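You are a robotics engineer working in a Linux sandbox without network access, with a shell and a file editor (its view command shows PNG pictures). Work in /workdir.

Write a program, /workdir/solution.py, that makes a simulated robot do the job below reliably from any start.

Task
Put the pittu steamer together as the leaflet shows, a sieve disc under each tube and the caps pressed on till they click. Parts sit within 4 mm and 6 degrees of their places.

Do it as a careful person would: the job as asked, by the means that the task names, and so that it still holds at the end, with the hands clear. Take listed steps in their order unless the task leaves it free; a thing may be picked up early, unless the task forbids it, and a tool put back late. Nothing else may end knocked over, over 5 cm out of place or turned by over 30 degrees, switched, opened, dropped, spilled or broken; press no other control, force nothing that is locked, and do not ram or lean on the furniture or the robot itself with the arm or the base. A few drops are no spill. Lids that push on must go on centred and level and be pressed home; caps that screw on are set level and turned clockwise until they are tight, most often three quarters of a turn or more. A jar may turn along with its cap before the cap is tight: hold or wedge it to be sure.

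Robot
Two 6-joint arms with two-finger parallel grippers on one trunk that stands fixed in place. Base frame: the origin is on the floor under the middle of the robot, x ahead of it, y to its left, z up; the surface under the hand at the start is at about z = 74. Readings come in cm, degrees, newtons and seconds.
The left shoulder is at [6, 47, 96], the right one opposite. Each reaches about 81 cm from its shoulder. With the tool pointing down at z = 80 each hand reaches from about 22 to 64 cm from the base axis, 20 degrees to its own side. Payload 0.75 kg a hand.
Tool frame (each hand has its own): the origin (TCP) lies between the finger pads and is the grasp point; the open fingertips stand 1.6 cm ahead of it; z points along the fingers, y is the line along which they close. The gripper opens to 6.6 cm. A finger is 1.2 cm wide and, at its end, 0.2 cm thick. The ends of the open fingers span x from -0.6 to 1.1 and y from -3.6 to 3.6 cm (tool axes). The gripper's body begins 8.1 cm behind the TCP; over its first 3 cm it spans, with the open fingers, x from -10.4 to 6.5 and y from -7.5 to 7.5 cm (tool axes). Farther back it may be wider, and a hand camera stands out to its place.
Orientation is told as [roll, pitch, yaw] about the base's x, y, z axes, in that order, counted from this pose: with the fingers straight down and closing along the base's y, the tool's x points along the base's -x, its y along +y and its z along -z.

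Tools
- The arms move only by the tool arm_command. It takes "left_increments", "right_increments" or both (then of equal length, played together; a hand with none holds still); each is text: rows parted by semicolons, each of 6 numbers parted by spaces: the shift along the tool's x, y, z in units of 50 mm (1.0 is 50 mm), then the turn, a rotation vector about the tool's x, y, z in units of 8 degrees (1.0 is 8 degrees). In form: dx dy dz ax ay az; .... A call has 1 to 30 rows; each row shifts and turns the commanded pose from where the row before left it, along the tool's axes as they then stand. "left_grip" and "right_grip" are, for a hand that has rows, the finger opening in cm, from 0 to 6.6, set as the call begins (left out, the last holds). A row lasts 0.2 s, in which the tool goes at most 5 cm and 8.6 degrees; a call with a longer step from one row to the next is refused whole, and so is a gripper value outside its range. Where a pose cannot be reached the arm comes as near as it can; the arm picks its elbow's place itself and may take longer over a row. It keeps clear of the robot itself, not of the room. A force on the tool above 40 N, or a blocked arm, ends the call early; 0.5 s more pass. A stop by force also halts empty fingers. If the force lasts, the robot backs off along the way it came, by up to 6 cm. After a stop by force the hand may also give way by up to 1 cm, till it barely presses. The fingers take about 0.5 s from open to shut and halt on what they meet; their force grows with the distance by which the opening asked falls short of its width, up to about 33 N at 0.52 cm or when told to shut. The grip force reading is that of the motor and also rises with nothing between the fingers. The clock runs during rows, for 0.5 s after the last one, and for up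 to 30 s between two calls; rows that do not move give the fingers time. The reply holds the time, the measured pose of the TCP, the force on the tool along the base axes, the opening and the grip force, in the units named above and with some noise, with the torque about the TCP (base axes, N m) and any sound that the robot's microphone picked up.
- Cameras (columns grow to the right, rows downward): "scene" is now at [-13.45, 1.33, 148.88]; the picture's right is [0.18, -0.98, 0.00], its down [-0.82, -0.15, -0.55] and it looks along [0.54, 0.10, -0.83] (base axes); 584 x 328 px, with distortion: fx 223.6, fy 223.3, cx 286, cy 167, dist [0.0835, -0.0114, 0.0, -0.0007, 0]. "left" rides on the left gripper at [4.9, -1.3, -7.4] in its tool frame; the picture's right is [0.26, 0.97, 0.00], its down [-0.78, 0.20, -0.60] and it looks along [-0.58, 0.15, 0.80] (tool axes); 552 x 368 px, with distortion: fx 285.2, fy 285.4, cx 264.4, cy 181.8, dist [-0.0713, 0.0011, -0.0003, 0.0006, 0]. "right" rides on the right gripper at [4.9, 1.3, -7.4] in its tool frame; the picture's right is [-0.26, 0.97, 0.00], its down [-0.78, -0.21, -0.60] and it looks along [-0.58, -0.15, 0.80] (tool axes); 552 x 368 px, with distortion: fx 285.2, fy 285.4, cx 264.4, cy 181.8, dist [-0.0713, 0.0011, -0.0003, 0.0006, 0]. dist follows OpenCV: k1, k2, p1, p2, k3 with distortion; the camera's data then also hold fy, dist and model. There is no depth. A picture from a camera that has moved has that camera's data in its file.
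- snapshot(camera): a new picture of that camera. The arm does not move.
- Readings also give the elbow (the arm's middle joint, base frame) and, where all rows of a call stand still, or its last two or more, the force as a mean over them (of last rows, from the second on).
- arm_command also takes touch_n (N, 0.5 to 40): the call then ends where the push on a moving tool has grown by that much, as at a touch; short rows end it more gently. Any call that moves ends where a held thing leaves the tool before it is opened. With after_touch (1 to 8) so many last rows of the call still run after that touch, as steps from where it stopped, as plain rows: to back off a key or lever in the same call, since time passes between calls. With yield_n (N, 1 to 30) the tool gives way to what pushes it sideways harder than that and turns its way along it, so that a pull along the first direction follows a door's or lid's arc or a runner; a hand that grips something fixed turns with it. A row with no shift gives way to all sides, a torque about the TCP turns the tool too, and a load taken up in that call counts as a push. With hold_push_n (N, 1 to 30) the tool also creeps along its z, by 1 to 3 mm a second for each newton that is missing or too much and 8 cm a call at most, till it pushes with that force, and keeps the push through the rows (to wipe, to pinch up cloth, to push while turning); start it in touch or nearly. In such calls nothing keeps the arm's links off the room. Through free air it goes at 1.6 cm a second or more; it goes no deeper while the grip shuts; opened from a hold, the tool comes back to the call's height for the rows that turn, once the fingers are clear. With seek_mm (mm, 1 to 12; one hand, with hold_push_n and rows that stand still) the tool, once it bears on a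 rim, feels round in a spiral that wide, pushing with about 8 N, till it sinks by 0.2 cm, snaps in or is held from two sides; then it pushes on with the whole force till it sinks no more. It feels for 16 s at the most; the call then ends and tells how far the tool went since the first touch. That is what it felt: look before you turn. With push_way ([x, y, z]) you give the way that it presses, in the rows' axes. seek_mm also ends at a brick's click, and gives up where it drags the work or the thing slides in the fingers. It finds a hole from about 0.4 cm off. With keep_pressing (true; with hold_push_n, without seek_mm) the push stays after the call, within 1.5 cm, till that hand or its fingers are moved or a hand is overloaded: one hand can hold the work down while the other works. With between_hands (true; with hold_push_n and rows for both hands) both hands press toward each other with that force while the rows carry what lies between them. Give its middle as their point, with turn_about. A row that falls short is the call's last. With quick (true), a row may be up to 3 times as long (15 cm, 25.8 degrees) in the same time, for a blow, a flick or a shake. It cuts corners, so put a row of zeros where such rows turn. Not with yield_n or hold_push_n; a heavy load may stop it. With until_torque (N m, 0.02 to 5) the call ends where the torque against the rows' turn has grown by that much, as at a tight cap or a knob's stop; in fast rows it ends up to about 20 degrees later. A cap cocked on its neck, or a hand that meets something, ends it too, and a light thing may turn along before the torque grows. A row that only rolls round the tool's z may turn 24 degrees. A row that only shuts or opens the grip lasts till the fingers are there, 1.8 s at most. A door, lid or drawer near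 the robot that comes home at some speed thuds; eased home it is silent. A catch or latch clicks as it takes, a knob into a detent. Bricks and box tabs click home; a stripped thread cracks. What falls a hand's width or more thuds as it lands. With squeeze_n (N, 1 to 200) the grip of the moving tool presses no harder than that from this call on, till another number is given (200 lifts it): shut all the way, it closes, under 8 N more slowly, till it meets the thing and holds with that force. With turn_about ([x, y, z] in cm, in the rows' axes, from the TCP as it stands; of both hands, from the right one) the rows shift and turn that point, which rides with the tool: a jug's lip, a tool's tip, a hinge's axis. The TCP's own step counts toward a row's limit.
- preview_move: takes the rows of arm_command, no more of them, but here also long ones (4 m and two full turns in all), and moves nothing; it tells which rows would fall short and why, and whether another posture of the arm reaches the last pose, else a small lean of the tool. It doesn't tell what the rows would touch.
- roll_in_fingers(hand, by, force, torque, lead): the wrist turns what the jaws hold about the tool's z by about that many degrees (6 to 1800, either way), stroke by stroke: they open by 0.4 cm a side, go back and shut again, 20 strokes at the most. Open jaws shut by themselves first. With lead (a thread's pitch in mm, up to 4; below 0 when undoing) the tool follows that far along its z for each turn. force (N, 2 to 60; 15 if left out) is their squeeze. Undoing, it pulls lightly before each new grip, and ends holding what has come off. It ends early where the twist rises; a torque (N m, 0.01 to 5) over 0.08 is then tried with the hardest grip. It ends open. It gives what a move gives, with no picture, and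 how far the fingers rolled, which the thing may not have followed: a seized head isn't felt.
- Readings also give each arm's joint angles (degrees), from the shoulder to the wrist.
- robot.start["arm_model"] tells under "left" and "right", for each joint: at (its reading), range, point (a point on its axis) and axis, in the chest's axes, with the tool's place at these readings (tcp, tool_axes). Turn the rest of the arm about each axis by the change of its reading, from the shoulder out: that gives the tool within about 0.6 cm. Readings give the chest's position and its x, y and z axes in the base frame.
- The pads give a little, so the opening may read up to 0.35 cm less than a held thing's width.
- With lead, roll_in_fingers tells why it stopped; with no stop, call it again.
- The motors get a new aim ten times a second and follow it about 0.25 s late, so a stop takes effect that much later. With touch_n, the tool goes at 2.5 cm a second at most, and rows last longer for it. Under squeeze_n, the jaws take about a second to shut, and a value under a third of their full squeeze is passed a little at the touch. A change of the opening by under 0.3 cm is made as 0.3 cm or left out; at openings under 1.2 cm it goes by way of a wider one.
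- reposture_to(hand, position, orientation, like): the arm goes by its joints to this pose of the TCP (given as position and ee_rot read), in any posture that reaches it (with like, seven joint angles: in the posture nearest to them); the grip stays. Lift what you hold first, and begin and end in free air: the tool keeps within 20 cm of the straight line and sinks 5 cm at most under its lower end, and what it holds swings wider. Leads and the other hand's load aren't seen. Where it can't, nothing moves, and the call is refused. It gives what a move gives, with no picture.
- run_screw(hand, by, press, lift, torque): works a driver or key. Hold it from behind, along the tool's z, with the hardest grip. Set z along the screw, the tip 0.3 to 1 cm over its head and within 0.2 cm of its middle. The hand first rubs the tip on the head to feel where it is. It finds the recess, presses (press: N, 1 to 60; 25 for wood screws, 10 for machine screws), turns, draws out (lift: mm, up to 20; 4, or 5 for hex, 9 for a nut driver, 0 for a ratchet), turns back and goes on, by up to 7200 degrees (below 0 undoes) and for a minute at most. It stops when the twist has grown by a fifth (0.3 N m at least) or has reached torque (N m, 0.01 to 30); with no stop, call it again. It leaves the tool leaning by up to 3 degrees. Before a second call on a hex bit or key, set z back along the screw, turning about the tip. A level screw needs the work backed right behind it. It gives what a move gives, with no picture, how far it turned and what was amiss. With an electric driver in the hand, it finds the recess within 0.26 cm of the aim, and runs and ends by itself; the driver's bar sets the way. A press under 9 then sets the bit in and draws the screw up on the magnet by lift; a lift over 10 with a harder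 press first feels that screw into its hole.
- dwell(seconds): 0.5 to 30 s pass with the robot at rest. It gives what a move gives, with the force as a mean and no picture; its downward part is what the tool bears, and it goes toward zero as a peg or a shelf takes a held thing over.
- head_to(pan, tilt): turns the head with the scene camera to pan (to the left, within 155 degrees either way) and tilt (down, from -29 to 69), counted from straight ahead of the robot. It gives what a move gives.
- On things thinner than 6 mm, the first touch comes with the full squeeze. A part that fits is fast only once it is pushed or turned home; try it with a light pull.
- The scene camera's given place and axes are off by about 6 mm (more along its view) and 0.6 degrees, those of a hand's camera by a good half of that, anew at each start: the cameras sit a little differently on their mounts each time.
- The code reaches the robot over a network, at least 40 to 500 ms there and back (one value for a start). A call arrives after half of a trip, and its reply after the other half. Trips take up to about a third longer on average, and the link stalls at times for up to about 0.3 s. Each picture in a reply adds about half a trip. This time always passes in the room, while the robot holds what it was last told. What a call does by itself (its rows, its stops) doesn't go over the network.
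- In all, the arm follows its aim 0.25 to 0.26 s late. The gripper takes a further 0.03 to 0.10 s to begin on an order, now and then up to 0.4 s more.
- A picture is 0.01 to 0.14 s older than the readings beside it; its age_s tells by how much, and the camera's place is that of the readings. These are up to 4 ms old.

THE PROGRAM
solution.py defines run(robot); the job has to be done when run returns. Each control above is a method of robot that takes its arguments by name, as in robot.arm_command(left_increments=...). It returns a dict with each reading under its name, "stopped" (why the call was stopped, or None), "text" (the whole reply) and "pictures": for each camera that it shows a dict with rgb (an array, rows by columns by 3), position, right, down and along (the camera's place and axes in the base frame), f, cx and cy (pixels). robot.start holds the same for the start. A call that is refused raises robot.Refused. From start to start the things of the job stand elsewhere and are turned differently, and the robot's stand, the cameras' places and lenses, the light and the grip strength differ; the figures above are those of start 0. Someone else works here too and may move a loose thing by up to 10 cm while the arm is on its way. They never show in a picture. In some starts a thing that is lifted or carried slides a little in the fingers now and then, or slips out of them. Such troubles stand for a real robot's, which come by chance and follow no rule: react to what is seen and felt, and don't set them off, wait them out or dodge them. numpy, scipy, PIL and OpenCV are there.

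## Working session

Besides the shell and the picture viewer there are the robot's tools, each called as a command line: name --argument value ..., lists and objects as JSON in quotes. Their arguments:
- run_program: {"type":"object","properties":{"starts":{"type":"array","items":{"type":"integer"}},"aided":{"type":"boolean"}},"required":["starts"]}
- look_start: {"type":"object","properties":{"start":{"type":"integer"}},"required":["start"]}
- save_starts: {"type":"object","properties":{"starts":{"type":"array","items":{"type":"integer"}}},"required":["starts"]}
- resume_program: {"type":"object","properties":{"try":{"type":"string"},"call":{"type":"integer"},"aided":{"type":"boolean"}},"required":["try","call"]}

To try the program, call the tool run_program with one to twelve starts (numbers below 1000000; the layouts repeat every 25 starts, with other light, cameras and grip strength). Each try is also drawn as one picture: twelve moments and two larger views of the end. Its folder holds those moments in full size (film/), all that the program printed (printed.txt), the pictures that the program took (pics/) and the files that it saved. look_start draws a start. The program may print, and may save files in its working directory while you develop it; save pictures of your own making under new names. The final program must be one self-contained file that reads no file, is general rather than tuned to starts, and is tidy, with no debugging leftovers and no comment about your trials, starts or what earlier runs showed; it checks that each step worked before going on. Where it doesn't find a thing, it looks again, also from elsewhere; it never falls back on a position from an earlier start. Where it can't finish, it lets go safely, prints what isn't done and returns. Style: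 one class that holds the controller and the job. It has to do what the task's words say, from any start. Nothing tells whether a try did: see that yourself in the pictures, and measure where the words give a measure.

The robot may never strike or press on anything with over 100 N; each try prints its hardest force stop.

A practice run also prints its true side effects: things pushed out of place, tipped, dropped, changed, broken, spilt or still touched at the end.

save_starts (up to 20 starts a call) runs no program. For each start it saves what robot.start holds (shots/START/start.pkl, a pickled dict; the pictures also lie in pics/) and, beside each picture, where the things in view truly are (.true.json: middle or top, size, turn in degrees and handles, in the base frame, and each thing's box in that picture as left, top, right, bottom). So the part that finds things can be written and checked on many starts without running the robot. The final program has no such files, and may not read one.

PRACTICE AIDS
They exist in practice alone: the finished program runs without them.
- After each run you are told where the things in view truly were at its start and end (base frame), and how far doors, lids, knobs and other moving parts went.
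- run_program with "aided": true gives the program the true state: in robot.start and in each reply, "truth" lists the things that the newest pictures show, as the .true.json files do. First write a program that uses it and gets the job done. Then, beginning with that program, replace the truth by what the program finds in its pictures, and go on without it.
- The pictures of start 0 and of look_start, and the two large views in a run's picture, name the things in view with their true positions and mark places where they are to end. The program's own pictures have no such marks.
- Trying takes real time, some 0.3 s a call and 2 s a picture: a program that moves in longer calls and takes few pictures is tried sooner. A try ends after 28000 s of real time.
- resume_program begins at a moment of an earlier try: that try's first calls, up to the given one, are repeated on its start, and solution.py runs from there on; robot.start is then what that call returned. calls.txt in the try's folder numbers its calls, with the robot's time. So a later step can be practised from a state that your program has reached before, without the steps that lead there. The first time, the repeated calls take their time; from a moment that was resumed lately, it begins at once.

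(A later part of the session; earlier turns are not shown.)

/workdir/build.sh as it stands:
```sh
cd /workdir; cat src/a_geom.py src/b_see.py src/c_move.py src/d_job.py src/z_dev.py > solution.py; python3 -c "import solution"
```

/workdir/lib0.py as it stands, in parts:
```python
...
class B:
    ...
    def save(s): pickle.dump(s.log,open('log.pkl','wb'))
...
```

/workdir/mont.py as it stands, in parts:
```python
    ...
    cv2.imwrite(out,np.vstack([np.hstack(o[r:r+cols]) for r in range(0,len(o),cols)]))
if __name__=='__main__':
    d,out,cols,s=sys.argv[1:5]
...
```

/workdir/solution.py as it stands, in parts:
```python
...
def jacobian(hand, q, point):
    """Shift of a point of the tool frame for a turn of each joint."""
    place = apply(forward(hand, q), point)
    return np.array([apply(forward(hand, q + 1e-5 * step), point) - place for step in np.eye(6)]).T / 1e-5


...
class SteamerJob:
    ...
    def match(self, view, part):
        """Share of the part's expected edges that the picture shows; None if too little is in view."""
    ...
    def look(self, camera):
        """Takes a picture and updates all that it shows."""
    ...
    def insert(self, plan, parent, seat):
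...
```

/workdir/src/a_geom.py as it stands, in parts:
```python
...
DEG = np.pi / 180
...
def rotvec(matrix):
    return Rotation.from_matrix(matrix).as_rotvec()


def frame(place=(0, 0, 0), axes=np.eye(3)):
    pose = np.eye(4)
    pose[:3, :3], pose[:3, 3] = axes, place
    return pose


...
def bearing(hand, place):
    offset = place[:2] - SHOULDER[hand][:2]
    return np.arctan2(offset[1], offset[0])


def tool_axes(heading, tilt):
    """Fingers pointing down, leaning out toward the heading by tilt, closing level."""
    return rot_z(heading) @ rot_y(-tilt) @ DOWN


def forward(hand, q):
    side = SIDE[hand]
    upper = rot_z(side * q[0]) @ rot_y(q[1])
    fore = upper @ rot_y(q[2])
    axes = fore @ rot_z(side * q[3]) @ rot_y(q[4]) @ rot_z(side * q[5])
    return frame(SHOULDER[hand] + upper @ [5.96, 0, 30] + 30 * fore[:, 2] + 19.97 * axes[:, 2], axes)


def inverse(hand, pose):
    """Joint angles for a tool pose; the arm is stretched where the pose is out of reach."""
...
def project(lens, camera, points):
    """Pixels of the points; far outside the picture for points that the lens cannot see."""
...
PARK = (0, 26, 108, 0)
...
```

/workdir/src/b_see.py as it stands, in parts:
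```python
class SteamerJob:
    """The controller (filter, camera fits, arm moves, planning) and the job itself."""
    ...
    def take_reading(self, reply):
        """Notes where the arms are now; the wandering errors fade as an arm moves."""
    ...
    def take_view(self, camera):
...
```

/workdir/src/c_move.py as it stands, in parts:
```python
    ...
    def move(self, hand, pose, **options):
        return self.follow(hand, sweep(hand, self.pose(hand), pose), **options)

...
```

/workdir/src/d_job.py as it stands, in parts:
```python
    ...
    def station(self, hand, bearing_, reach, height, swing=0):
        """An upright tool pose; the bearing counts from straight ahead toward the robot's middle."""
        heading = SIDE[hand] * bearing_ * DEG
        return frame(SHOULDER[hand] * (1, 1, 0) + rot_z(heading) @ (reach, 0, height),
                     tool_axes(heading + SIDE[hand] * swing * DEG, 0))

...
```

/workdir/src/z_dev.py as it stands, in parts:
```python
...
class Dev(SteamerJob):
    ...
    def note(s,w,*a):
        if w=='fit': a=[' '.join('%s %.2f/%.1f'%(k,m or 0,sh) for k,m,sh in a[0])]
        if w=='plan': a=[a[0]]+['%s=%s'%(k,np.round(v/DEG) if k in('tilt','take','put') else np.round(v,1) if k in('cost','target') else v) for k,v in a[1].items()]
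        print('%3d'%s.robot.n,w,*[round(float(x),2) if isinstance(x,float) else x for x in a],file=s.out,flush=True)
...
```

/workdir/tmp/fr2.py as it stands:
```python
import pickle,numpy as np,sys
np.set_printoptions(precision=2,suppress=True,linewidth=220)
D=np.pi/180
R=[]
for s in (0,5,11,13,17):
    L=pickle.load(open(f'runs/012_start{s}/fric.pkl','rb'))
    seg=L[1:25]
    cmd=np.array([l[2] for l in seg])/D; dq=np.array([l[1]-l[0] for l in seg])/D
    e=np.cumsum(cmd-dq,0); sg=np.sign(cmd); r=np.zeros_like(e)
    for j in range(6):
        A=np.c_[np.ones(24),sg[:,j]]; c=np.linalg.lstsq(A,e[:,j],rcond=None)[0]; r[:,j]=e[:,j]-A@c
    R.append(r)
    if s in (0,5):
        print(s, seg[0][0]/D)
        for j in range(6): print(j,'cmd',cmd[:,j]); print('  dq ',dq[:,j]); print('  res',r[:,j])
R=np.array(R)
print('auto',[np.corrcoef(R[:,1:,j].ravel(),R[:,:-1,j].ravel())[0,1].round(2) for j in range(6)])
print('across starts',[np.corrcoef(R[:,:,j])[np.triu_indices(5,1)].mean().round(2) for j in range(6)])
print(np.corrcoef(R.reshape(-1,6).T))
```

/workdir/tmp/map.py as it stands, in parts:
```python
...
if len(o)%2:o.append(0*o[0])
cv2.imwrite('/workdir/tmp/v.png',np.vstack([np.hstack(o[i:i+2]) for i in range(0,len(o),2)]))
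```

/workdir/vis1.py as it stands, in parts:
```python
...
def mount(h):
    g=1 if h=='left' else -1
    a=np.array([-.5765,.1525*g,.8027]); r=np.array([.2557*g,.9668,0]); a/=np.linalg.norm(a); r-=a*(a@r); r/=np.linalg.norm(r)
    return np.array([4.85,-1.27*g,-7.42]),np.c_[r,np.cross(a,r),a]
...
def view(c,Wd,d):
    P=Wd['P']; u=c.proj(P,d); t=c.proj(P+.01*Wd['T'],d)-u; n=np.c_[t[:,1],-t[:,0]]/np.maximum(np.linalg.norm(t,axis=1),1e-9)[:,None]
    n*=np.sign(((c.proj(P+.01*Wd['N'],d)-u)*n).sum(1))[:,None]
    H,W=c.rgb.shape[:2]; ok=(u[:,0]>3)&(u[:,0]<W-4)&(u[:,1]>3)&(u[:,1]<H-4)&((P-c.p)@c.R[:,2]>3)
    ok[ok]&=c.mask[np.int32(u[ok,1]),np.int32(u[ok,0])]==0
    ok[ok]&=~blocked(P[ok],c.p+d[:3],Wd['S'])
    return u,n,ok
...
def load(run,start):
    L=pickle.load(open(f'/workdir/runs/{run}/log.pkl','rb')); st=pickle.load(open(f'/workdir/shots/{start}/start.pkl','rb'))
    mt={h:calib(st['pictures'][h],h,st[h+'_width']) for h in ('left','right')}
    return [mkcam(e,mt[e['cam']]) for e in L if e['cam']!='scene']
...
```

```bash
cd /workdir; cat >> tmp/fr2.py <<'EOF'
sys.path.insert(0,'.')
import solution as S
q=seg[0][0]
J=S.jacobian('left',q,np.zeros(3))
print('tcp sd',(R.reshape(-1,6)*D@J.T).std(0))
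print('wrist sd',(R.reshape(-1,6)*D@S.jacobian('left',q,np.array([0,0,-20.])).T).std(0))
L=pickle.load(open('runs/011_start5/looks.pkl','rb'))['looks']
from scipy.spatial.transform import Rotation
for l in L[12:32]:
    r=l['reading']; print(r['right_position'],r['right_ee_rot'],r['right_joint angles'] if 'right_joint angles' in r else [k for k in r], np.array(l['pic']['position']), np.array(l['pic']['along']).tolist())
EOF
python3 tmp/fr2.py | tail -23
```

```text
 [ 0.45 -0.01 -0.04 -0.41  0.11  1.  ]]
tcp sd [0.06 0.05 0.06]
wrist sd [0.06 0.06 0.06]
[31.42, -46.17, 108.03] [5.0, 1.2, -4.6] [-2.1, -19.2, 0.0, 106.0, 5.0, 94.2, 2.8] [43.54 48.47 91.8 ] [0.5956, 0.0147, -0.8031]
[31.41, -46.18, 108.02] [5.0, 1.2, -4.6] [-2.1, -19.2, 0.0, 106.0, 5.0, 94.1, 2.8] [42.96 48.08 87.56] [0.601, 0.0166, -0.7991]
[31.38, -46.19, 108.03] [5.0, 1.2, -4.6] [-2.2, -19.2, 0.0, 106.1, 5.0, 94.1, 2.8] [42.76 48.2  88.23] [0.599, 0.0247, -0.8004]
[31.37, -46.2, 108.02] [5.0, 1.2, -4.7] [-2.2, -19.3, 0.0, 106.2, 5.0, 94.1, 2.8] [29.51 33.14 97.62] [0.5787, -0.1308, -0.805]
[31.35, -46.21, 108.01] [5.0, 1.2, -4.7] [-2.2, -19.3, 0.0, 106.2, 5.0, 94.1, 2.8] [39.11 28.06 95.72] [0.5704, -0.1455, -0.8083]
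[31.36, -46.23, 108.01] [5.0, 1.2, -4.8] [-2.3, -19.4, 0.0, 106.2, 5.1, 94.1, 2.8] [39.13 28.17 95.5 ] [0.5726, -0.1508, -0.8058]
[31.35, -46.23, 108.02] [5.0, 1.2, -4.8] [-2.3, -19.4, 0.0, 106.3, 5.1, 94.1, 2.8] [39.24 28.14 94.8 ] [0.5739, -0.1488, -0.8053]
[31.35, -46.24, 108.02] [5.0, 1.1, -4.8] [-2.3, -19.4, 0.0, 106.3, 5.1, 94.1, 2.8] [39.34 28.07 98.82] [0.5735, -0.1538, -0.8046]
[31.34, -46.24, 108.02] [5.0, 1.1, -4.8] [-2.3, -19.4, 0.0, 106.3, 5.1, 94.1, 2.8] [23.65 36.45 89.85] [0.5956, 0.0695, -0.8003]
[31.34, -46.24, 108.03] [5.0, 1.1, -4.8] [-2.3, -19.4, 0.0, 106.3, 5.1, 94.1, 2.8] [23.73 36.59 85.21] [0.5938, 0.0692, -0.8016]
[31.34, -46.25, 108.03] [5.0, 1.1, -4.8] [-2.3, -19.4, 0.0, 106.3, 5.1, 94.1, 2.8] [23.87 36.55 86.45] [0.5931, 0.0793, -0.8011]
[31.33, -46.25, 108.04] [5.0, 1.1, -4.8] [-2.3, -19.5, 0.0, 106.3, 5.1, 94.1, 2.8] [38.98 28.25 99.99] [0.5778, -0.1367, -0.8047]
[31.33, -46.25, 108.04] [5.0, 1.1, -4.8] [-2.3, -19.5, 0.0, 106.3, 5.1, 94.1, 2.8] [39.17 27.93 98.75] [0.5845, -0.1431, -0.7987]
[31.33, -46.25, 108.05] [5.0, 1.1, -4.9] [-2.3, -19.5, 0.0, 106.3, 5.1, 94.1, 2.9] [39.13 27.97 98.53] [0.58, -0.137, -0.803]
[31.32, -46.26, 108.05] [5.0, 1.1, -4.9] [-2.3, -19.5, 0.0, 106.3, 5.1, 94.1, 2.9] [39.11 28.06 96.63] [0.5878, -0.1366, -0.7974]
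[31.32, -46.26, 108.05] [5.0, 1.1, -4.9] [-2.3, -19.5, 0.0, 106.3, 5.1, 94.1, 2.9] [ 39.    28.09 101.14] [0.5887, -0.1399, -0.7962]
[31.32, -46.26, 108.06] [5.0, 1.1, -4.9] [-2.3, -19.5, 0.0, 106.3, 5.1, 94.1, 2.9] [31.8  -1.21 88.78] [0.4805, -0.538, -0.6926]
[31.32, -46.26, 108.06] [5.0, 1.0, -4.9] [-2.3, -19.5, 0.0, 106.3, 5.1, 94.1, 2.9] [31.94 -1.87 84.7 ] [0.4802, -0.5469, -0.6858]
[31.32, -46.26, 108.06] [5.0, 1.0, -4.9] [-2.4, -19.5, 0.0, 106.3, 5.1, 94.1, 2.9] [32.28 -2.02 85.31] [0.4787, -0.5349, -0.6962]
[31.3, -46.26, 108.07] [5.0, 1.0, -4.9] [-2.4, -19.5, 0.0, 106.3, 5.1, 94.1, 2.9] [42.45 27.54 97.21] [0.6634, 0.2322, -0.7112]
```

```bash
cd /workdir; grep -E "^ ?(4[2-9]|5[0-9]|14[4-9]|15[0-3]) " runs/011_start5/log.txt | grep -v try | cut -c1-400; python3 - <<'EOF'
import pickle
L=pickle.load(open('/workdir/runs/011_start5/looks.pkl','rb'))['looks']
print(L[20]['truth'][0]); print(L[20]['pic'].keys()); print(L[20]['reading'].keys())
EOF
ls runs/011_start5/pics | sed -n 30,60p | tr '\n' ' '
```

```text
 42 fit lid 0.70/0.4
 42   true pot[43.7, 27.0, 78.4] t0/0 e[ 0.35 -0.2   0.01] lid*[47.5, 48.4, 79.2] t0/1 e[ 0.27 -0.18 -0.1 ]
 42 travel left 2.0 2.4 16
 44 fit pot 1.00/0.1 lid 0.12/0.4 tube 0.14/0.6 cap 0.78/0.4
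 44 fit pot 1.00/0.1 cap 0.53/0.7
 44   true pot[43.7, 27.0, 78.4] t0/0 e[ 0.35 -0.2   0.02] lid*[34.2, 32.3, 87.8] t0/1 e[ 0.29 -0.25  0.71]
 47 fit lid 0.15/0.4 cap 0.49/0.8 cap 0.15/0.3
 47 fit cap 0.50/0.7
 47   true pot[43.7, 27.0, 78.4] t0/0 e[ 0.35 -0.2   0.02] lid*[43.7, 27.0, 85.9] t1/0 e[ 0.27 -0.21  0.62]
 47 align [-0.09 -0.01  0.51]
 48 align [ 0.06 -0.08  0.4 ]
 49 align [0.05 0.08 0.16]
 50 align [-0.12 -0.    0.24]
 51 align [ 0.12 -0.16  0.54]
 52 align [-0.06  0.04  0.34]
 53 fit lid 0.15/0.4 cap 0.43/0.7 cap 0.24/0.3
 53   true pot[43.7, 27.0, 78.4] t0/0 e[ 0.35 -0.2   0.02] lid*[43.7, 27.0, 85.7] t1/0 e[ 0.29 -0.15  0.65]
 53 align [-0.06  0.04  0.34]
 54 enter [-0.06  0.08  0.67] [-3.8, 0.6, 1.8]
 55 seat [0.07 0.02 0.63] [-2.8, 1.2, 12.5]
 56 fit lid 0.14/0.4 cap 0.39/0.6 cap 0.18/0.2
 56   true pot[43.7, 27.0, 78.4] t0/0 e[ 0.35 -0.2   0.02] lid*[43.8, 27.0, 85.0] t0/0 e[ 0.31 -0.17  0.64]
 59 fit lid 0.81/0.6 disc 1.00/0.3 cap 0.07/0.4
 59 fit lid 0.81/0.6 disc 1.00/0.3
 59   true pot[43.7, 27.0, 78.4] t0/0 e[ 0.36 -0.21  0.02] lid[43.8, 27.0, 85.0] t0/0 e[ 0.38 -0.15  0.03]
 59 plan valve cost=3.8 hand=left tilt=0.0 take=15.0 put=0.0 target=[44.2 26.8 86.8] seat=True
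 59 travel left 1.9 2.1 14
144 fit lid 0.72/0.3 valve 0.81/0.4 disc 0.92/0.2 disc 0.07/0.7 tube 0.97/0.8 tube 0.38/0.9 cap 0.17/0.3 cap 0.86/0.4
144 fit lid 0.72/0.3 valve 0.81/0.4 disc 0.92/0.2 tube 0.97/0.8 cap 0.86/0.4
144   true pot[43.7, 27.0, 78.4] t0/0 e[ 0.34 -0.2   0.02] lid[43.8, 27.0, 85.0] t0/0 e[ 0.31 -0.1   0.04] valve[43.8, 27.1, 88.0] t0/1 e[ 0.33 -0.14  0.01] disc[43.7, 21.9, 84.4] t0/1 e[ 0.37 -0.2  -0.06] disc*[38.9, 29.9, 88.6] t0/1 e[ 0.38 -0.18  0.41] disc[48.2, 29.3, 84.4] t0/0 e[ 0.43 -0.06 -0.12]
147 fit lid 0.79/0.3 valve 0.64/0.5 disc 0.17/0.7 tube 0.90/0.5 tube 0.41/0.5 cap 0.34/0.3 cap 0.93/0.2
147 fit lid 0.79/0.3 valve 0.64/0.5 tube 0.90/0.4 cap 0.94/0.2
147   true pot[43.7, 27.0, 78.4] t0/0 e[ 0.34 -0.2   0.02] lid[43.8, 27.0, 85.0] t0/0 e[ 0.31 -0.1   0.04] valve[43.8, 27.1, 88.0] t0/2 e[ 0.33 -0.13  0.01] disc[43.7, 21.9, 84.4] t0/1 e[ 0.37 -0.2  -0.06] disc*[39.5, 29.8, 86.3] t0/0 e[ 0.36 -0.19  0.43] disc[48.2, 29.3, 84.4] t0/0 e[ 0.43 -0.06 -0.12]
147 align [ 0.06 -0.02  0.52]
148 fit lid 0.78/0.3 valve 0.73/0.5 disc 0.18/0.7 tube 0.91/0.5 tube 0.41/0.5 cap 0.33/0.3 cap 0.95/0.2
148 fit lid 0.78/0.3 valve 0.73/0.5 tube 0.91/0.5 cap 0.96/0.2
148   true pot[43.7, 27.0, 78.4] t0/0 e[ 0.34 -0.2   0.02] lid[43.8, 27.0, 85.0] t0/0 e[ 0.31 -0.1   0.04] valve[43.8, 27.1, 88.0] t0/2 e[ 0.32 -0.13  0.01] disc[43.7, 21.9, 84.4] t0/1 e[ 0.37 -0.2  -0.06] disc*[39.5, 29.8, 86.3] t0/0 e[ 0.35 -0.19  0.44] disc[48.2, 29.3, 84.4] t0/0 e[ 0.43 -0.06 -0.12]
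148 align [ 0.05 -0.02  0.52]
149 enter [ 0.12 -0.09  1.46] [0.7, -0.1, 2.2]
150 seat [ 0.17 -0.06  0.4 ] [-2.1, 2.8, 10.6]
151 fit lid 0.65/0.3 valve 0.49/0.5 disc 0.06/0.4 tube 0.88/0.3 tube 0.31/0.4 cap 0.31/0.3
151 fit lid 0.65/0.3 valve 0.49/0.5 tube 0.89/0.3
151   true pot[43.7, 27.0, 78.4] t0/0 e[ 0.34 -0.2   0.02] lid[43.8, 27.0, 85.0] t0/0 e[ 0.31 -0.1   0.04] valve[43.8, 27.1, 88.0] t0/2 e[ 0.32 -0.13  0.01] disc[43.7, 21.9, 84.4] t0/1 e[ 0.37 -0.2  -0.06] disc*[39.6, 29.7, 84.4] t0/0 e[ 0.37 -0.12  0.44] disc[48.3, 29.3, 84.4] t0/0 e[ 0.33 -0.06 -0.12]
{'name': 'steamer pot', 'centre': [43.7, 27.0, 78.4], 'size': [18.6, 18.6, 8.8], 'yaw': 91.0, 'tilt': 0, 'foot_top_z': [74.0, 82.8]}
dict_keys(['position', 'right', 'down', 'along', 'f', 'cx', 'cy', 'fy', 'dist', 'model', 'age_s'])
dict_keys(['stopped', 'text', 't', 'left_position', 'left_ee_rot', 'left_ft_force', 'left_wrist_torque', 'left_width', 'left_gripper_force', 'left_joint angles', 'left_elbow', 'right_position', 'right_ee_rot', 'right_ft_force', 'right_wrist_torque', 'right_width', 'right_gripper_force', 'right_joint angles', 'right_elbow', "left joints allow a turn about the tool's z of", 'chest position', 'chest axes', 'head pan, tilt'])
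031_right.png 034_right.json 034_right.png 036_right.json 036_right.png 039_right.json 039_right.png 041_right.json 041_right.png 046_left.json 046_left.png 048_left.json 048_left.png 053_left.json 053_left.png 056_left.json 056_left.png 059_left.json 059_left.png 067_left.json 067_left.png 071_left.json 071_left.png 075_left.json 075_left.png 077_left.json 077_left.png 080_left.json 080_left.png 086_left.json 086_left.png 
```

```bash
cd /workdir; sh build.sh; cat > tmp/rp.py <<'EOF'
"""replay looks: rp.py RUN n n n ... -> tmp/v.png"""
import sys,pickle,glob,json,numpy as np,cv2
sys.path.insert(0,'/workdir')
import solution as S
from PIL import Image
def load(run):
    D=pickle.load(open(f'/workdir/runs/{run}/looks.pkl','rb'))
    files=sorted(glob.glob(f'/workdir/runs/{run}/pics/*.json'),key=lambda f:int(f.split('/')[-1].split('_')[0]))
    meta=[(f,json.load(open(f))) for f in files]
    for l in D['looks']:
        for f,m in meta:
            if m.get('position')==l['pic']['position'] and m.get('age_s')==l['pic'].get('age_s') and f.endswith(l['cam']+'.json'): l['file']=f[:-5]+'.png'; break
    return D
class R:
    Refused=RuntimeError
    def __init__(s,l): s.l=l; s.start=dict(l['reading'])
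    def snapshot(s,camera):
        return dict(s.l['reading'],pictures={camera:dict(s.l['pic'],rgb=np.array(Image.open(s.l['file']).convert('RGB')))})
class J(S.SteamerJob):
    verbose=True
    def note(s,w,*a):
        if w=='fit': a=[' '.join('%s %.2f/%.1f'%(k,m or 0,sh) for k,m,sh in a[0])]
        if s.verbose: print('  ',w,*a)
def job(l,D=None):
    j=J(R(l)); vars(j).update(pickle.loads(l['pre']))
    if D: j.clutter,j.spots=D['clutter'],D['spots']
    return j
def draw(j,view,scale=2,lostalso=True):
    im=cv2.resize(view.rgb,None,fx=scale,fy=scale,interpolation=cv2.INTER_CUBIC)
    for p in j.parts:
        if p.base is None: continue
        sc,seen=j.match(view,p)
        if sc is None: continue
        slope=np.array([S.map_coordinates(s,[seen.layer,*seen.pixels.T[::-1]],order=1) for s in view.slopes]).T
        ok=-seen.sign*(slope*seen.out).sum(1)>0.5
        for px,h,sg in zip(seen.pixels,ok,seen.sign):
            cv2.circle(im,tuple(np.int32(px*scale+scale/2)),1,(0,120,255) if sg==0 else (0,255,0) if h else (255,0,0),-1)
        c=seen.pixels.mean(0)*scale; cv2.putText(im,'%s %.2f'%(p.kind,sc),(int(c[0]),int(c[1])),0,0.45,(255,255,0),1)
    return im
def sheet(ims,cols=2,path='/workdir/tmp/v.png'):
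    h=max(i.shape[0] for i in ims); w=max(i.shape[1] for i in ims)
    out=np.zeros((h*((len(ims)+cols-1)//cols),w*min(cols,len(ims)),3),np.uint8)
    for k,i in enumerate(ims): out[k//cols*h:k//cols*h+i.shape[0],k%cols*w:k%cols*w+i.shape[1]]=i
    Image.fromarray(out).save(path)
if __name__=='__main__':
    ims=[]; sc=1.5
    for a in sys.argv[1:]:
        if '_' in a: D=load(a); continue
        if a.startswith('x'): sc=float(a[1:]); continue
        l=next(l for l in D['looks'] if l['n']==int(a)); j=job(l,D); print(a)
        v=j.look(l['cam'],*l['args'][0],**l['args'][1]); ims.append(draw(j,v,sc))
    sheet(ims,2 if sc>1 else 3)
EOF
python3 tmp/rp.py 011_start0 84 87 94 125
```

```text
Traceback (most recent call last):
  File "/workdir/tmp/rp.py", line 48, in <module>
    if '_' in a: D=load(a); continue
                   ~~~~^^^
  File "/workdir/tmp/rp.py", line 12, in load
    if m.get('position')==l['pic']['position'] and m.get('age_s')==l['pic'].get('age_s') and f.endswith(l['cam']+'.json'): l['file']=f[:-5]+'.png'; break
       ^^^^^^^^^^^^^^^^^^^^^^^^^^^^^^^^^^^^^^^
ValueError: The truth value of an array with more than one element is ambiguous. Use a.any() or a.all()
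```

View /workdir/tmp/v.png

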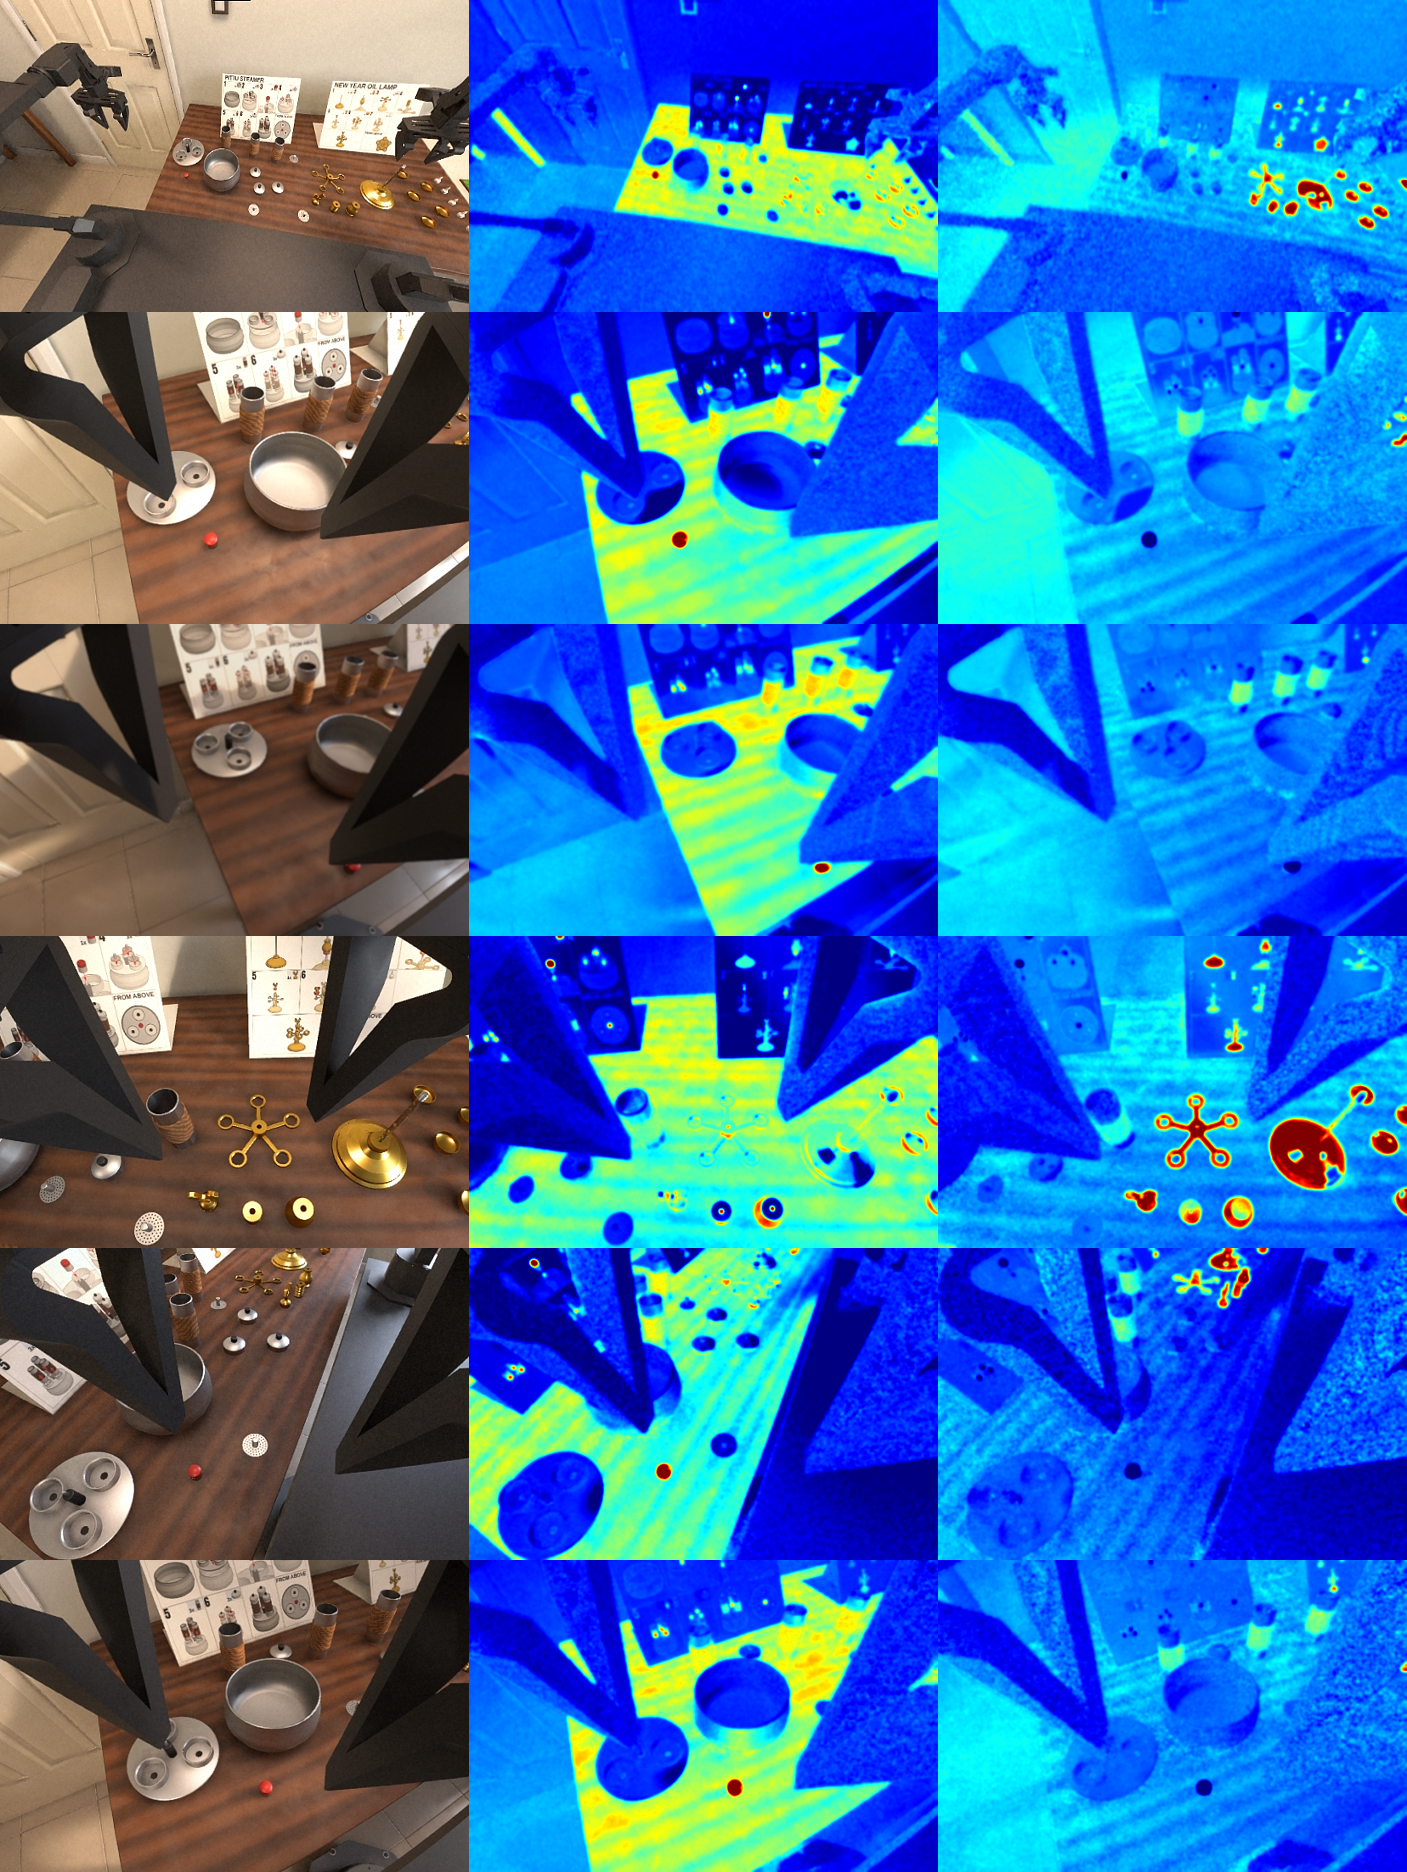

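```bash
cd /workdir; sed -i "s/if m.get('position')==l\['pic'\]\['position'\] and/if np.allclose(m.get('position'),l['pic']['position'],atol=0.006) and/" tmp/rp.py; python3 tmp/rp.py 011_start0 84 87 94 125
```

```text
84
   fit lid 0.64/0.2 valve 0.99/0.4 disc 0.34/0.6 disc 0.01/0.3 tube 0.04/0.7 cap 1.00/0.4 cap 0.98/1.0
   fit lid 0.64/0.2 valve 0.99/0.4 cap 1.00/0.4 cap 0.98/1.0
87
   fit lid 0.66/0.2 valve 0.93/0.4 disc 0.93/0.6 disc 0.23/0.9 cap 0.66/0.9
   fit lid 0.66/0.2 valve 0.93/0.4 disc 0.93/0.6 cap 0.66/0.9
   try disc [55.05 13.06 74.  ] 0
   try disc [52.18  8.51 74.  ] 0
   try disc [77.2   0.06 74.  ] 0.40739017853386145
   try disc [ 69.69 -36.58  74.  ] 0.3611994067405324
94
   fit lid 0.71/0.3 valve 1.00/0.4 disc 0.32/0.9 cap 1.00/0.3 cap 1.00/0.5
   fit lid 0.71/0.3 valve 1.00/0.4 cap 1.00/0.3 cap 1.00/0.5
   try disc [ 78.89 -12.68  74.  ] 0.5654681808981046
   try disc [52.4  9.7 74. ] 0
   try disc [53.17 12.14 74.  ] 0
   try disc [ 78.81 -15.46  74.  ] 0.4220777152297393
   try disc [54.86  8.25 74.  ] 0
125
   fit lid 0.63/0.3 valve 0.96/0.8 disc 0.92/0.5 disc 0.64/0.6 tube 0.04/0.5 cap 1.00/0.2 cap 0.88/0.5
   fit lid 0.63/0.3 valve 0.96/0.8 disc 0.92/0.5 disc 0.64/0.6 cap 1.00/0.2 cap 0.88/0.5
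   try disc [ 52.68 -39.42  74.  ] 0.0
   try disc [ 46.4  -40.73  74.  ] 0.5961254171555069
   try disc [ 48.87 -36.42  74.  ] 0.5497765268830057
   try disc [57.83 11.98 74.  ] 0
   try disc [71.35 -2.36 74.  ] 0.3181270154398915
```

View /workdir/tmp/v.png

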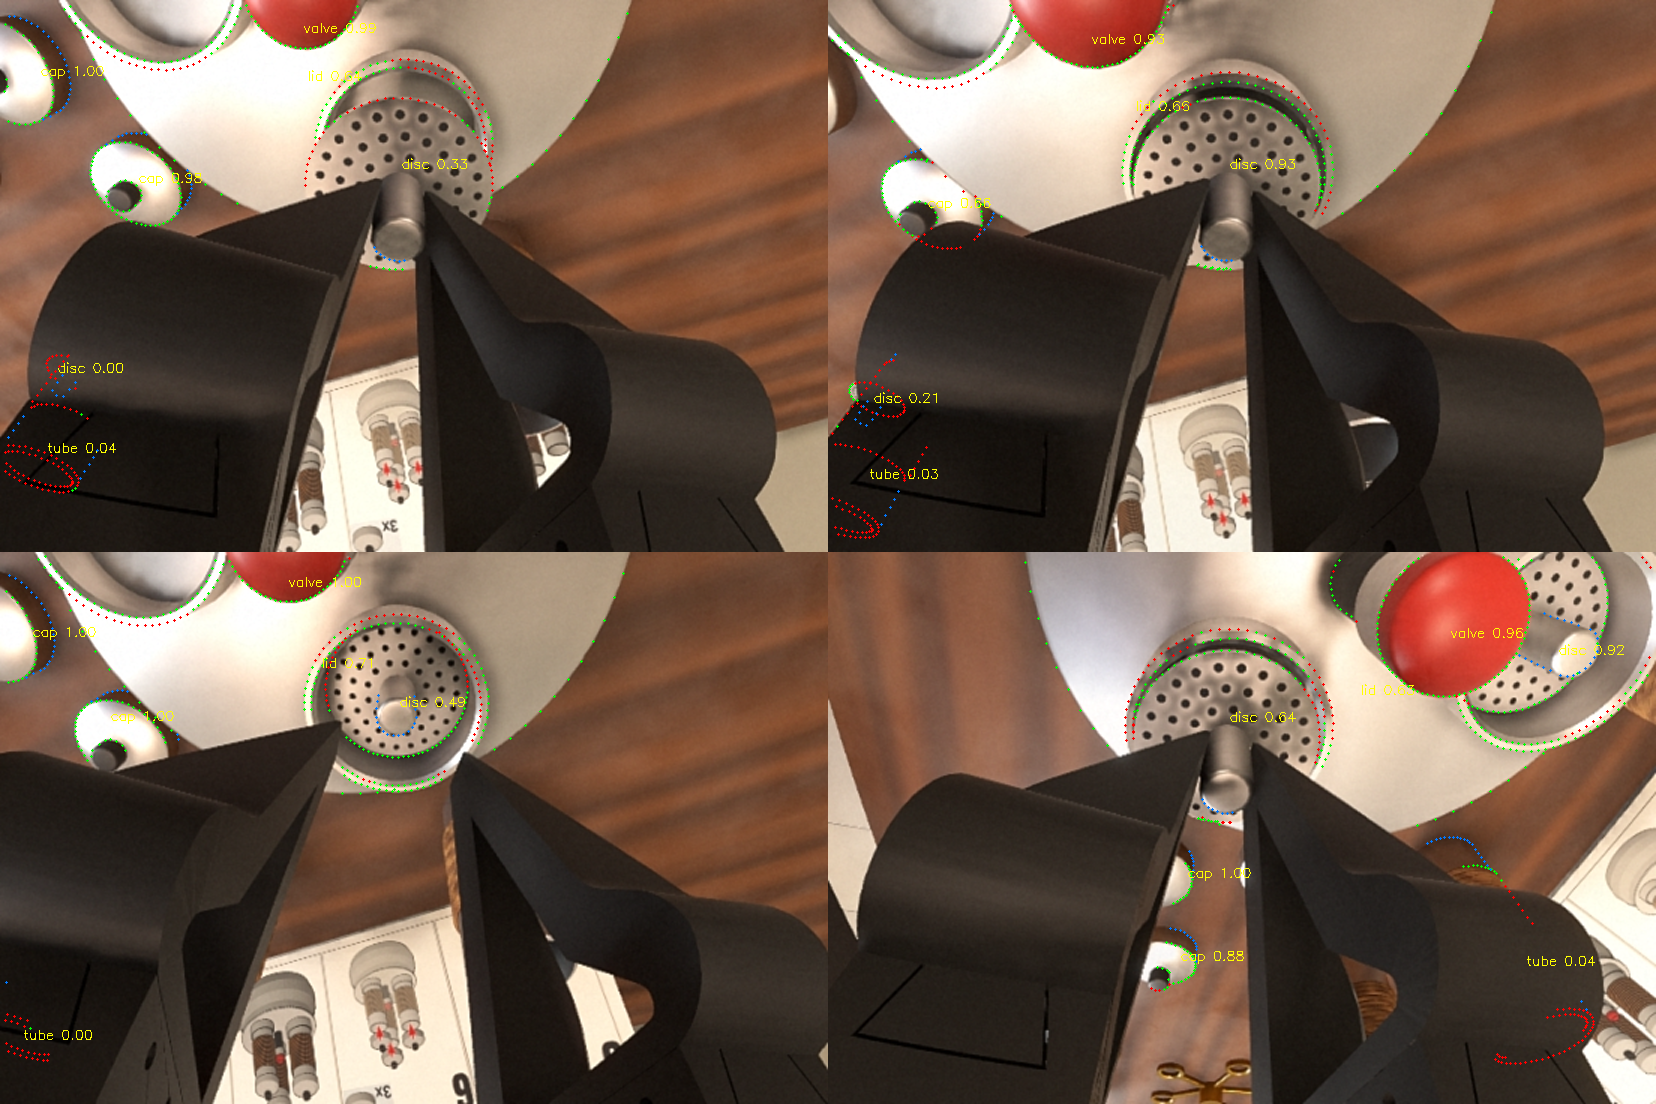

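```bash
cd /workdir; cat > tmp/m.py <<'EOF'
from rp import *
def mask(lens,mount,width):
    mask = np.zeros(lens.size[::-1], np.uint8)
    for side in (-1, 1):
        blade = [(x, y, 1.55 - t) for t in np.linspace(0, 7, 12)
                            for x in (-0.15 - 0.352 * t, 0.83 + 0.21 * t) for y in (0.09 * t, 0.23 + 0.44 * min(t, 5.5))]
        hub=[(X+Rr*np.cos(a),y,Z+Rr*np.sin(a)) for a in np.arange(0,360,20)*S.DEG for y in (1,Y)]
        for c in (blade,hub):
            corners=(np.array(c)+(0,width/2,0))*(1,side,1)
            cv2.fillConvexPoly(mask, cv2.convexHull(np.int32(np.clip(S.project(lens, mount, corners), -2000, 2000))), 1)
    return mask>0
X,Z,Rr,Y=map(float,sys.argv[1:5])
D=load('011_start0'); ims=[]
for n in (84,94,103,36,12,62):
    l=next(l for l in D['looks'] if l['n']==n); j=job(l,D); v=j.take_view(l['cam'])
    m=mask(v.lens,j.mount[l['cam']],l['reading'][l['cam']+'_width'])
    im=(255*(v.rgb/255)**0.6).astype(np.uint8); cv2.drawContours(im,cv2.findContours(m.astype(np.uint8),1,1)[0],-1,(0,255,0),1); ims.append(im)
sheet(ims,3)
EOF
cd tmp; python3 m.py -0.2 -4.4 2.0 5.0
```

```text
(no output)
```

View /workdir/tmp/v.png

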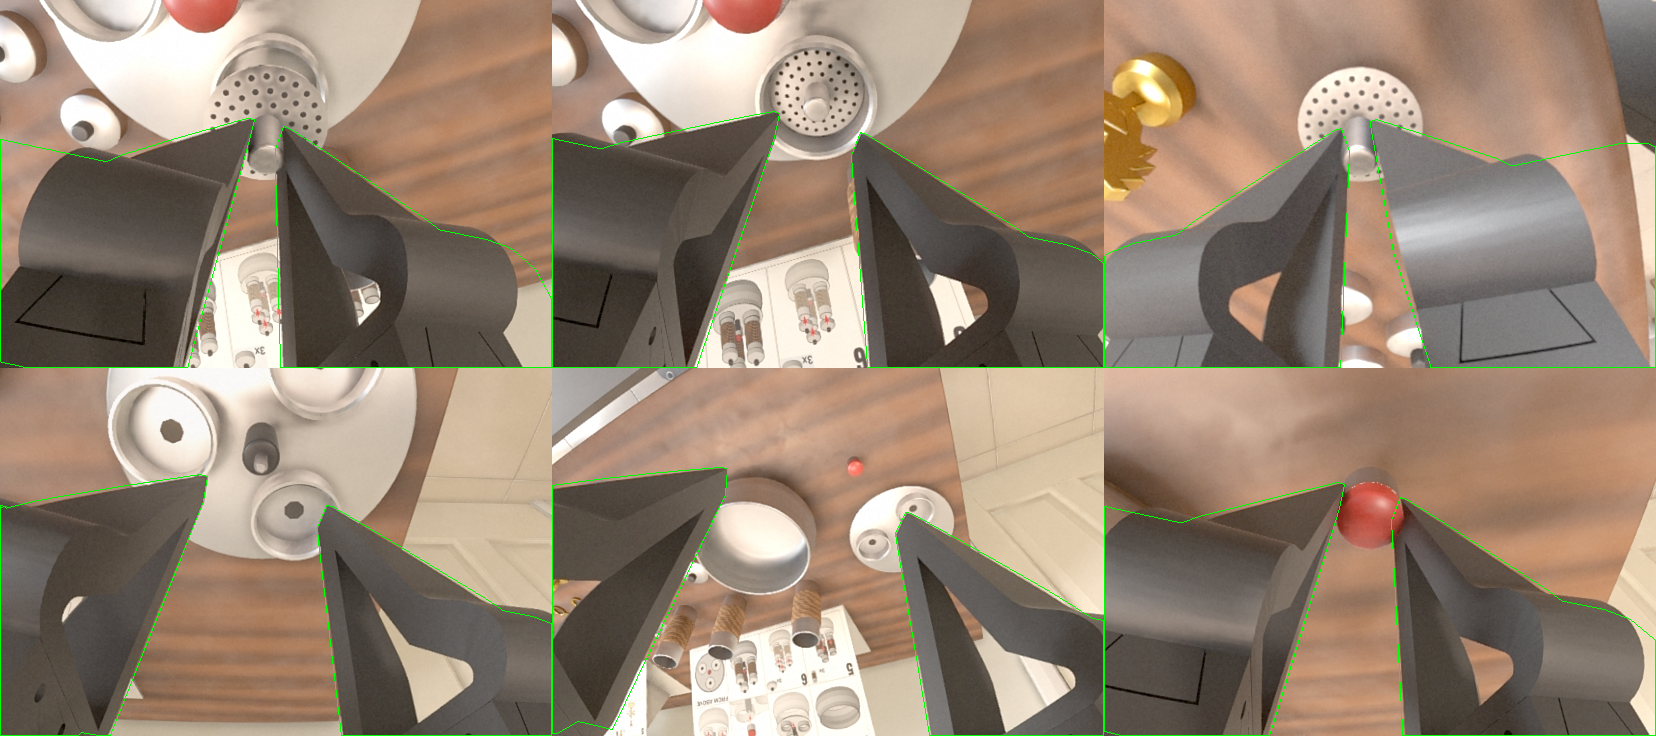

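```bash
cd /workdir; cat > tmp/exp_k.py <<'EOF'

import pickle
def run(robot):
    j=SteamerJob(robot); log=[]
    hand='left'
    j.move('right',j.station('right',*PARK))
    T=[t for t in robot.start['truth']]
    spot=np.array([30,19,74.]) if abs(T[0]['centre'][1]-12.3)<0.2 else np.array([29,24,74.])
    for lean in (0,35):
        ax=tool_axes(bearing(hand,spot),lean*DEG)
        j.move(hand,frame(spot+(0,0,25),ax),grip=0)
        j.move(hand,frame(spot+(0,0,4),ax))
        log.append(None); e=np.zeros(6)
        def raw(dq):
            nonlocal e
            q0=j.q[hand].copy(); cmd=forward(hand,q0+e); out=[]
            for t in (0.3,0.6,0.85,1,1,1,1):
                st=np.linalg.inv(cmd)@forward(hand,q0+e+dq*t); out.append(' '.join('%.5f'%v for v in np.r_[st[:3,3]/5,rotvec(st[:3,:3])/(8*DEG)])); cmd=cmd@st
            j.take_reading(robot.arm_command(left_increments='; '.join(out)))
            e=e+dq-(j.q[hand]-q0); r=j.reading
            log.append((j.q[hand].copy(),e.copy(),r.get('left_mean force',r['left_ft_force']),r['left_wrist_torque'],r['stopped']))
        def shift(v):
            c=j.q[hand]+e; raw(inverse(hand,frame(v)@forward(hand,c))-c)
        for k in range(16):
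            shift((0,0,-0.7))
            if log[-1][2][2]>16: break
        for k in range(6):
            for s in (1,-2,1): raw(np.eye(6)[k]*s*(0.5 if k<3 else 1.2)*DEG)
        for k in range(8): shift((0,0,1.5))
        j.lag[hand]=np.zeros(6)
        j.move(hand,frame(spot+(0,0,25),ax))
    pickle.dump(log,open('k.pkl','wb'))
EOF
cat src/a_geom.py src/b_see.py src/c_move.py src/d_job.py tmp/exp_k.py > solution.py; python3 -c "import solution"
```

```text
(no output)
```

run_program --starts '[0,5]' --aided true

```text
start 0: the program ran to its end; ended at 153 s after 68 calls; force stops 1, the hardest at 42 N; side effects: none; picture: runs/013_start0/film.png
truly, at the start (base frame, cm): steamer pot middle [42.7, 12.3, 78.4], turned 88.0 degrees; steamer lid middle [54.1, 33.3, 77.0], turned 175.0 degrees; valve weight middle [39.6, 30.1, 75.2], turned 85.0 degrees; sieve disc middle [28.7, -4.8, 75.2], turned 174.0 degrees; pittu tube middle [60.1, 12.6, 80.2], turned -156.0 degrees; sieve disc middle [58.0, -25.6, 75.2], turned -60.0 degrees; pittu tube middle [57.6, -3.3, 80.2], turned 174.0 degrees; sieve disc middle [29.3, -26.9, 75.2], turned -120.0 degrees; pittu tube middle [56.0, -15.5, 80.2], turned 51.0 degrees; tube cap middle [46.5, -4.8, 75.7], turned 79.0 degrees; tube cap middle [38.2, -7.0, 75.7], turned 86.0 degrees; tube cap middle [39.9, -16.0, 75.7], turned 33.0 degrees; brass cockerel middle [36.0, -32.9, 77.4], turned -90.0 degrees; ribbed stem middle [34.0, -40.0, 76.1], turned 90.0 degrees; five-armed crown middle [49.1, -41.5, 75.1], turned -90.0 degrees; bulbous stem middle [34.0, -47.0, 76.8], turned 90.0 degrees
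truly, at the end (base frame, cm): steamer pot middle [42.7, 12.3, 78.4], turned 88.0 degrees; steamer lid middle [54.1, 33.3, 77.0], turned 175.0 degrees; valve weight middle [39.6, 30.1, 75.2], turned 85.0 degrees; sieve disc middle [28.7, -4.8, 75.2], turned 174.0 degrees; pittu tube middle [60.1, 12.6, 80.2], turned -156.0 degrees; sieve disc middle [58.0, -25.6, 75.2], turned -60.0 degrees; pittu tube middle [57.6, -3.3, 80.2], turned 174.0 degrees; sieve disc middle [29.3, -26.9, 75.2], turned -120.0 degrees; pittu tube middle [56.0, -15.5, 80.2], turned 51.0 degrees; tube cap middle [46.5, -4.8, 75.7], turned 79.0 degrees; tube cap middle [38.2, -7.0, 75.7], turned 86.0 degrees; tube cap middle [39.9, -16.0, 75.7], turned 33.0 degrees; bulbous stem middle [34.0, -47.0, 76.8], turned 90.0 degrees; ribbed stem middle [34.0, -40.0, 76.1], turned 90.0 degrees; brass cockerel middle [36.0, -32.9, 77.4], turned -90.0 degrees; lamp foot middle [44.0, -61.0, 83.1], turned 90.0 degrees

start 5: the program crashed; ended at 135 s after 64 calls; force stops 2, the hardest at 41 N; side effects: none; picture: runs/013_start5/film.png
truly, at the start (base frame, cm): steamer pot middle [43.7, 27.0, 78.4], turned 91.0 degrees; steamer lid middle [47.8, 48.4, 77.0], turned -170.0 degrees; valve weight middle [28.5, 37.1, 75.2], turned 54.0 degrees; sieve disc middle [58.4, 25.0, 75.2], turned -66.0 degrees; pittu tube middle [28.6, 11.8, 80.2], turned -63.0 degrees; sieve disc middle [36.1, -6.6, 75.2], turned 161.0 degrees; pittu tube middle [43.4, 10.4, 80.2], turned -53.0 degrees; sieve disc middle [54.4, 2.0, 75.2], turned 162.0 degrees; pittu tube middle [62.7, -15.5, 80.2], turned 116.0 degrees; tube cap middle [56.0, -5.9, 75.7], turned -93.0 degrees; tube cap middle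 [45.1, 0.7, 75.7], turned 94.0 degrees; tube cap middle [48.4, -9.8, 75.7], turned 88.0 degrees; brass cockerel middle [36.0, -17.9, 77.4], turned -90.0 degrees; ribbed stem middle [34.0, -25.0, 76.1], turned 90.0 degrees; bulbous stem middle [34.0, -32.0, 76.8], turned 90.0 degrees; five-armed crown middle [49.1, -26.5, 75.1], turned -90.0 degrees
truly, at the end (base frame, cm): steamer pot middle [43.7, 27.0, 78.4], turned 91.0 degrees; steamer lid middle [47.8, 48.4, 77.0], turned -170.0 degrees; valve weight middle [28.5, 37.1, 75.2], turned 54.0 degrees; sieve disc middle [58.4, 25.0, 75.2], turned -66.0 degrees; pittu tube middle [28.6, 11.8, 80.2], turned -63.0 degrees; sieve disc middle [36.1, -6.6, 75.2], turned 161.0 degrees; pittu tube middle [43.4, 10.4, 80.2], turned -53.0 degrees; sieve disc middle [54.4, 2.0, 75.2], turned 162.0 degrees; pittu tube middle [62.7, -15.5, 80.2], turned 116.0 degrees; tube cap middle [56.0, -5.9, 75.7], turned -93.0 degrees; tube cap middle [45.1, 0.7, 75.7], turned 94.0 degrees; tube cap middle [48.4, -9.8, 75.7], turned 88.0 degrees; lamp foot middle [44.0, -46.0, 83.1], turned 90.0 degrees; bulbous stem middle [34.0, -32.0, 76.8], turned 90.0 degrees; oil cup middle [34.0, -60.0, 75.1], turned 90.0 degrees; oil cup middle [44.4, -60.0, 75.1], turned 90.0 degrees
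Traceback (most recent call last):
  File "solution.py", line 1142, in run
    for k in range(8): shift((0,0,1.5))
                       ~~~~~^^^^^^^^^^^
  File "solution.py", line 1136, in shift
    c=j.q[hand]+e; raw(inverse(hand,frame(v)@forward(hand,c))-c)
                   ~~~^^^^^^^^^^^^^^^^^^^^^^^^^^^^^^^^^^^^^^^^^^
  File "solution.py", line 1132, in raw
    j.take_reading(robot.arm_command(left_increments='; '.join(out)))
                   ~~~~~~~~~~~~~~~~~^^^^^^^^^^^^^^^^^^^^^^^^^^^^^^^^
Refused: row 1 steps farther than a row can; nothing moved
```

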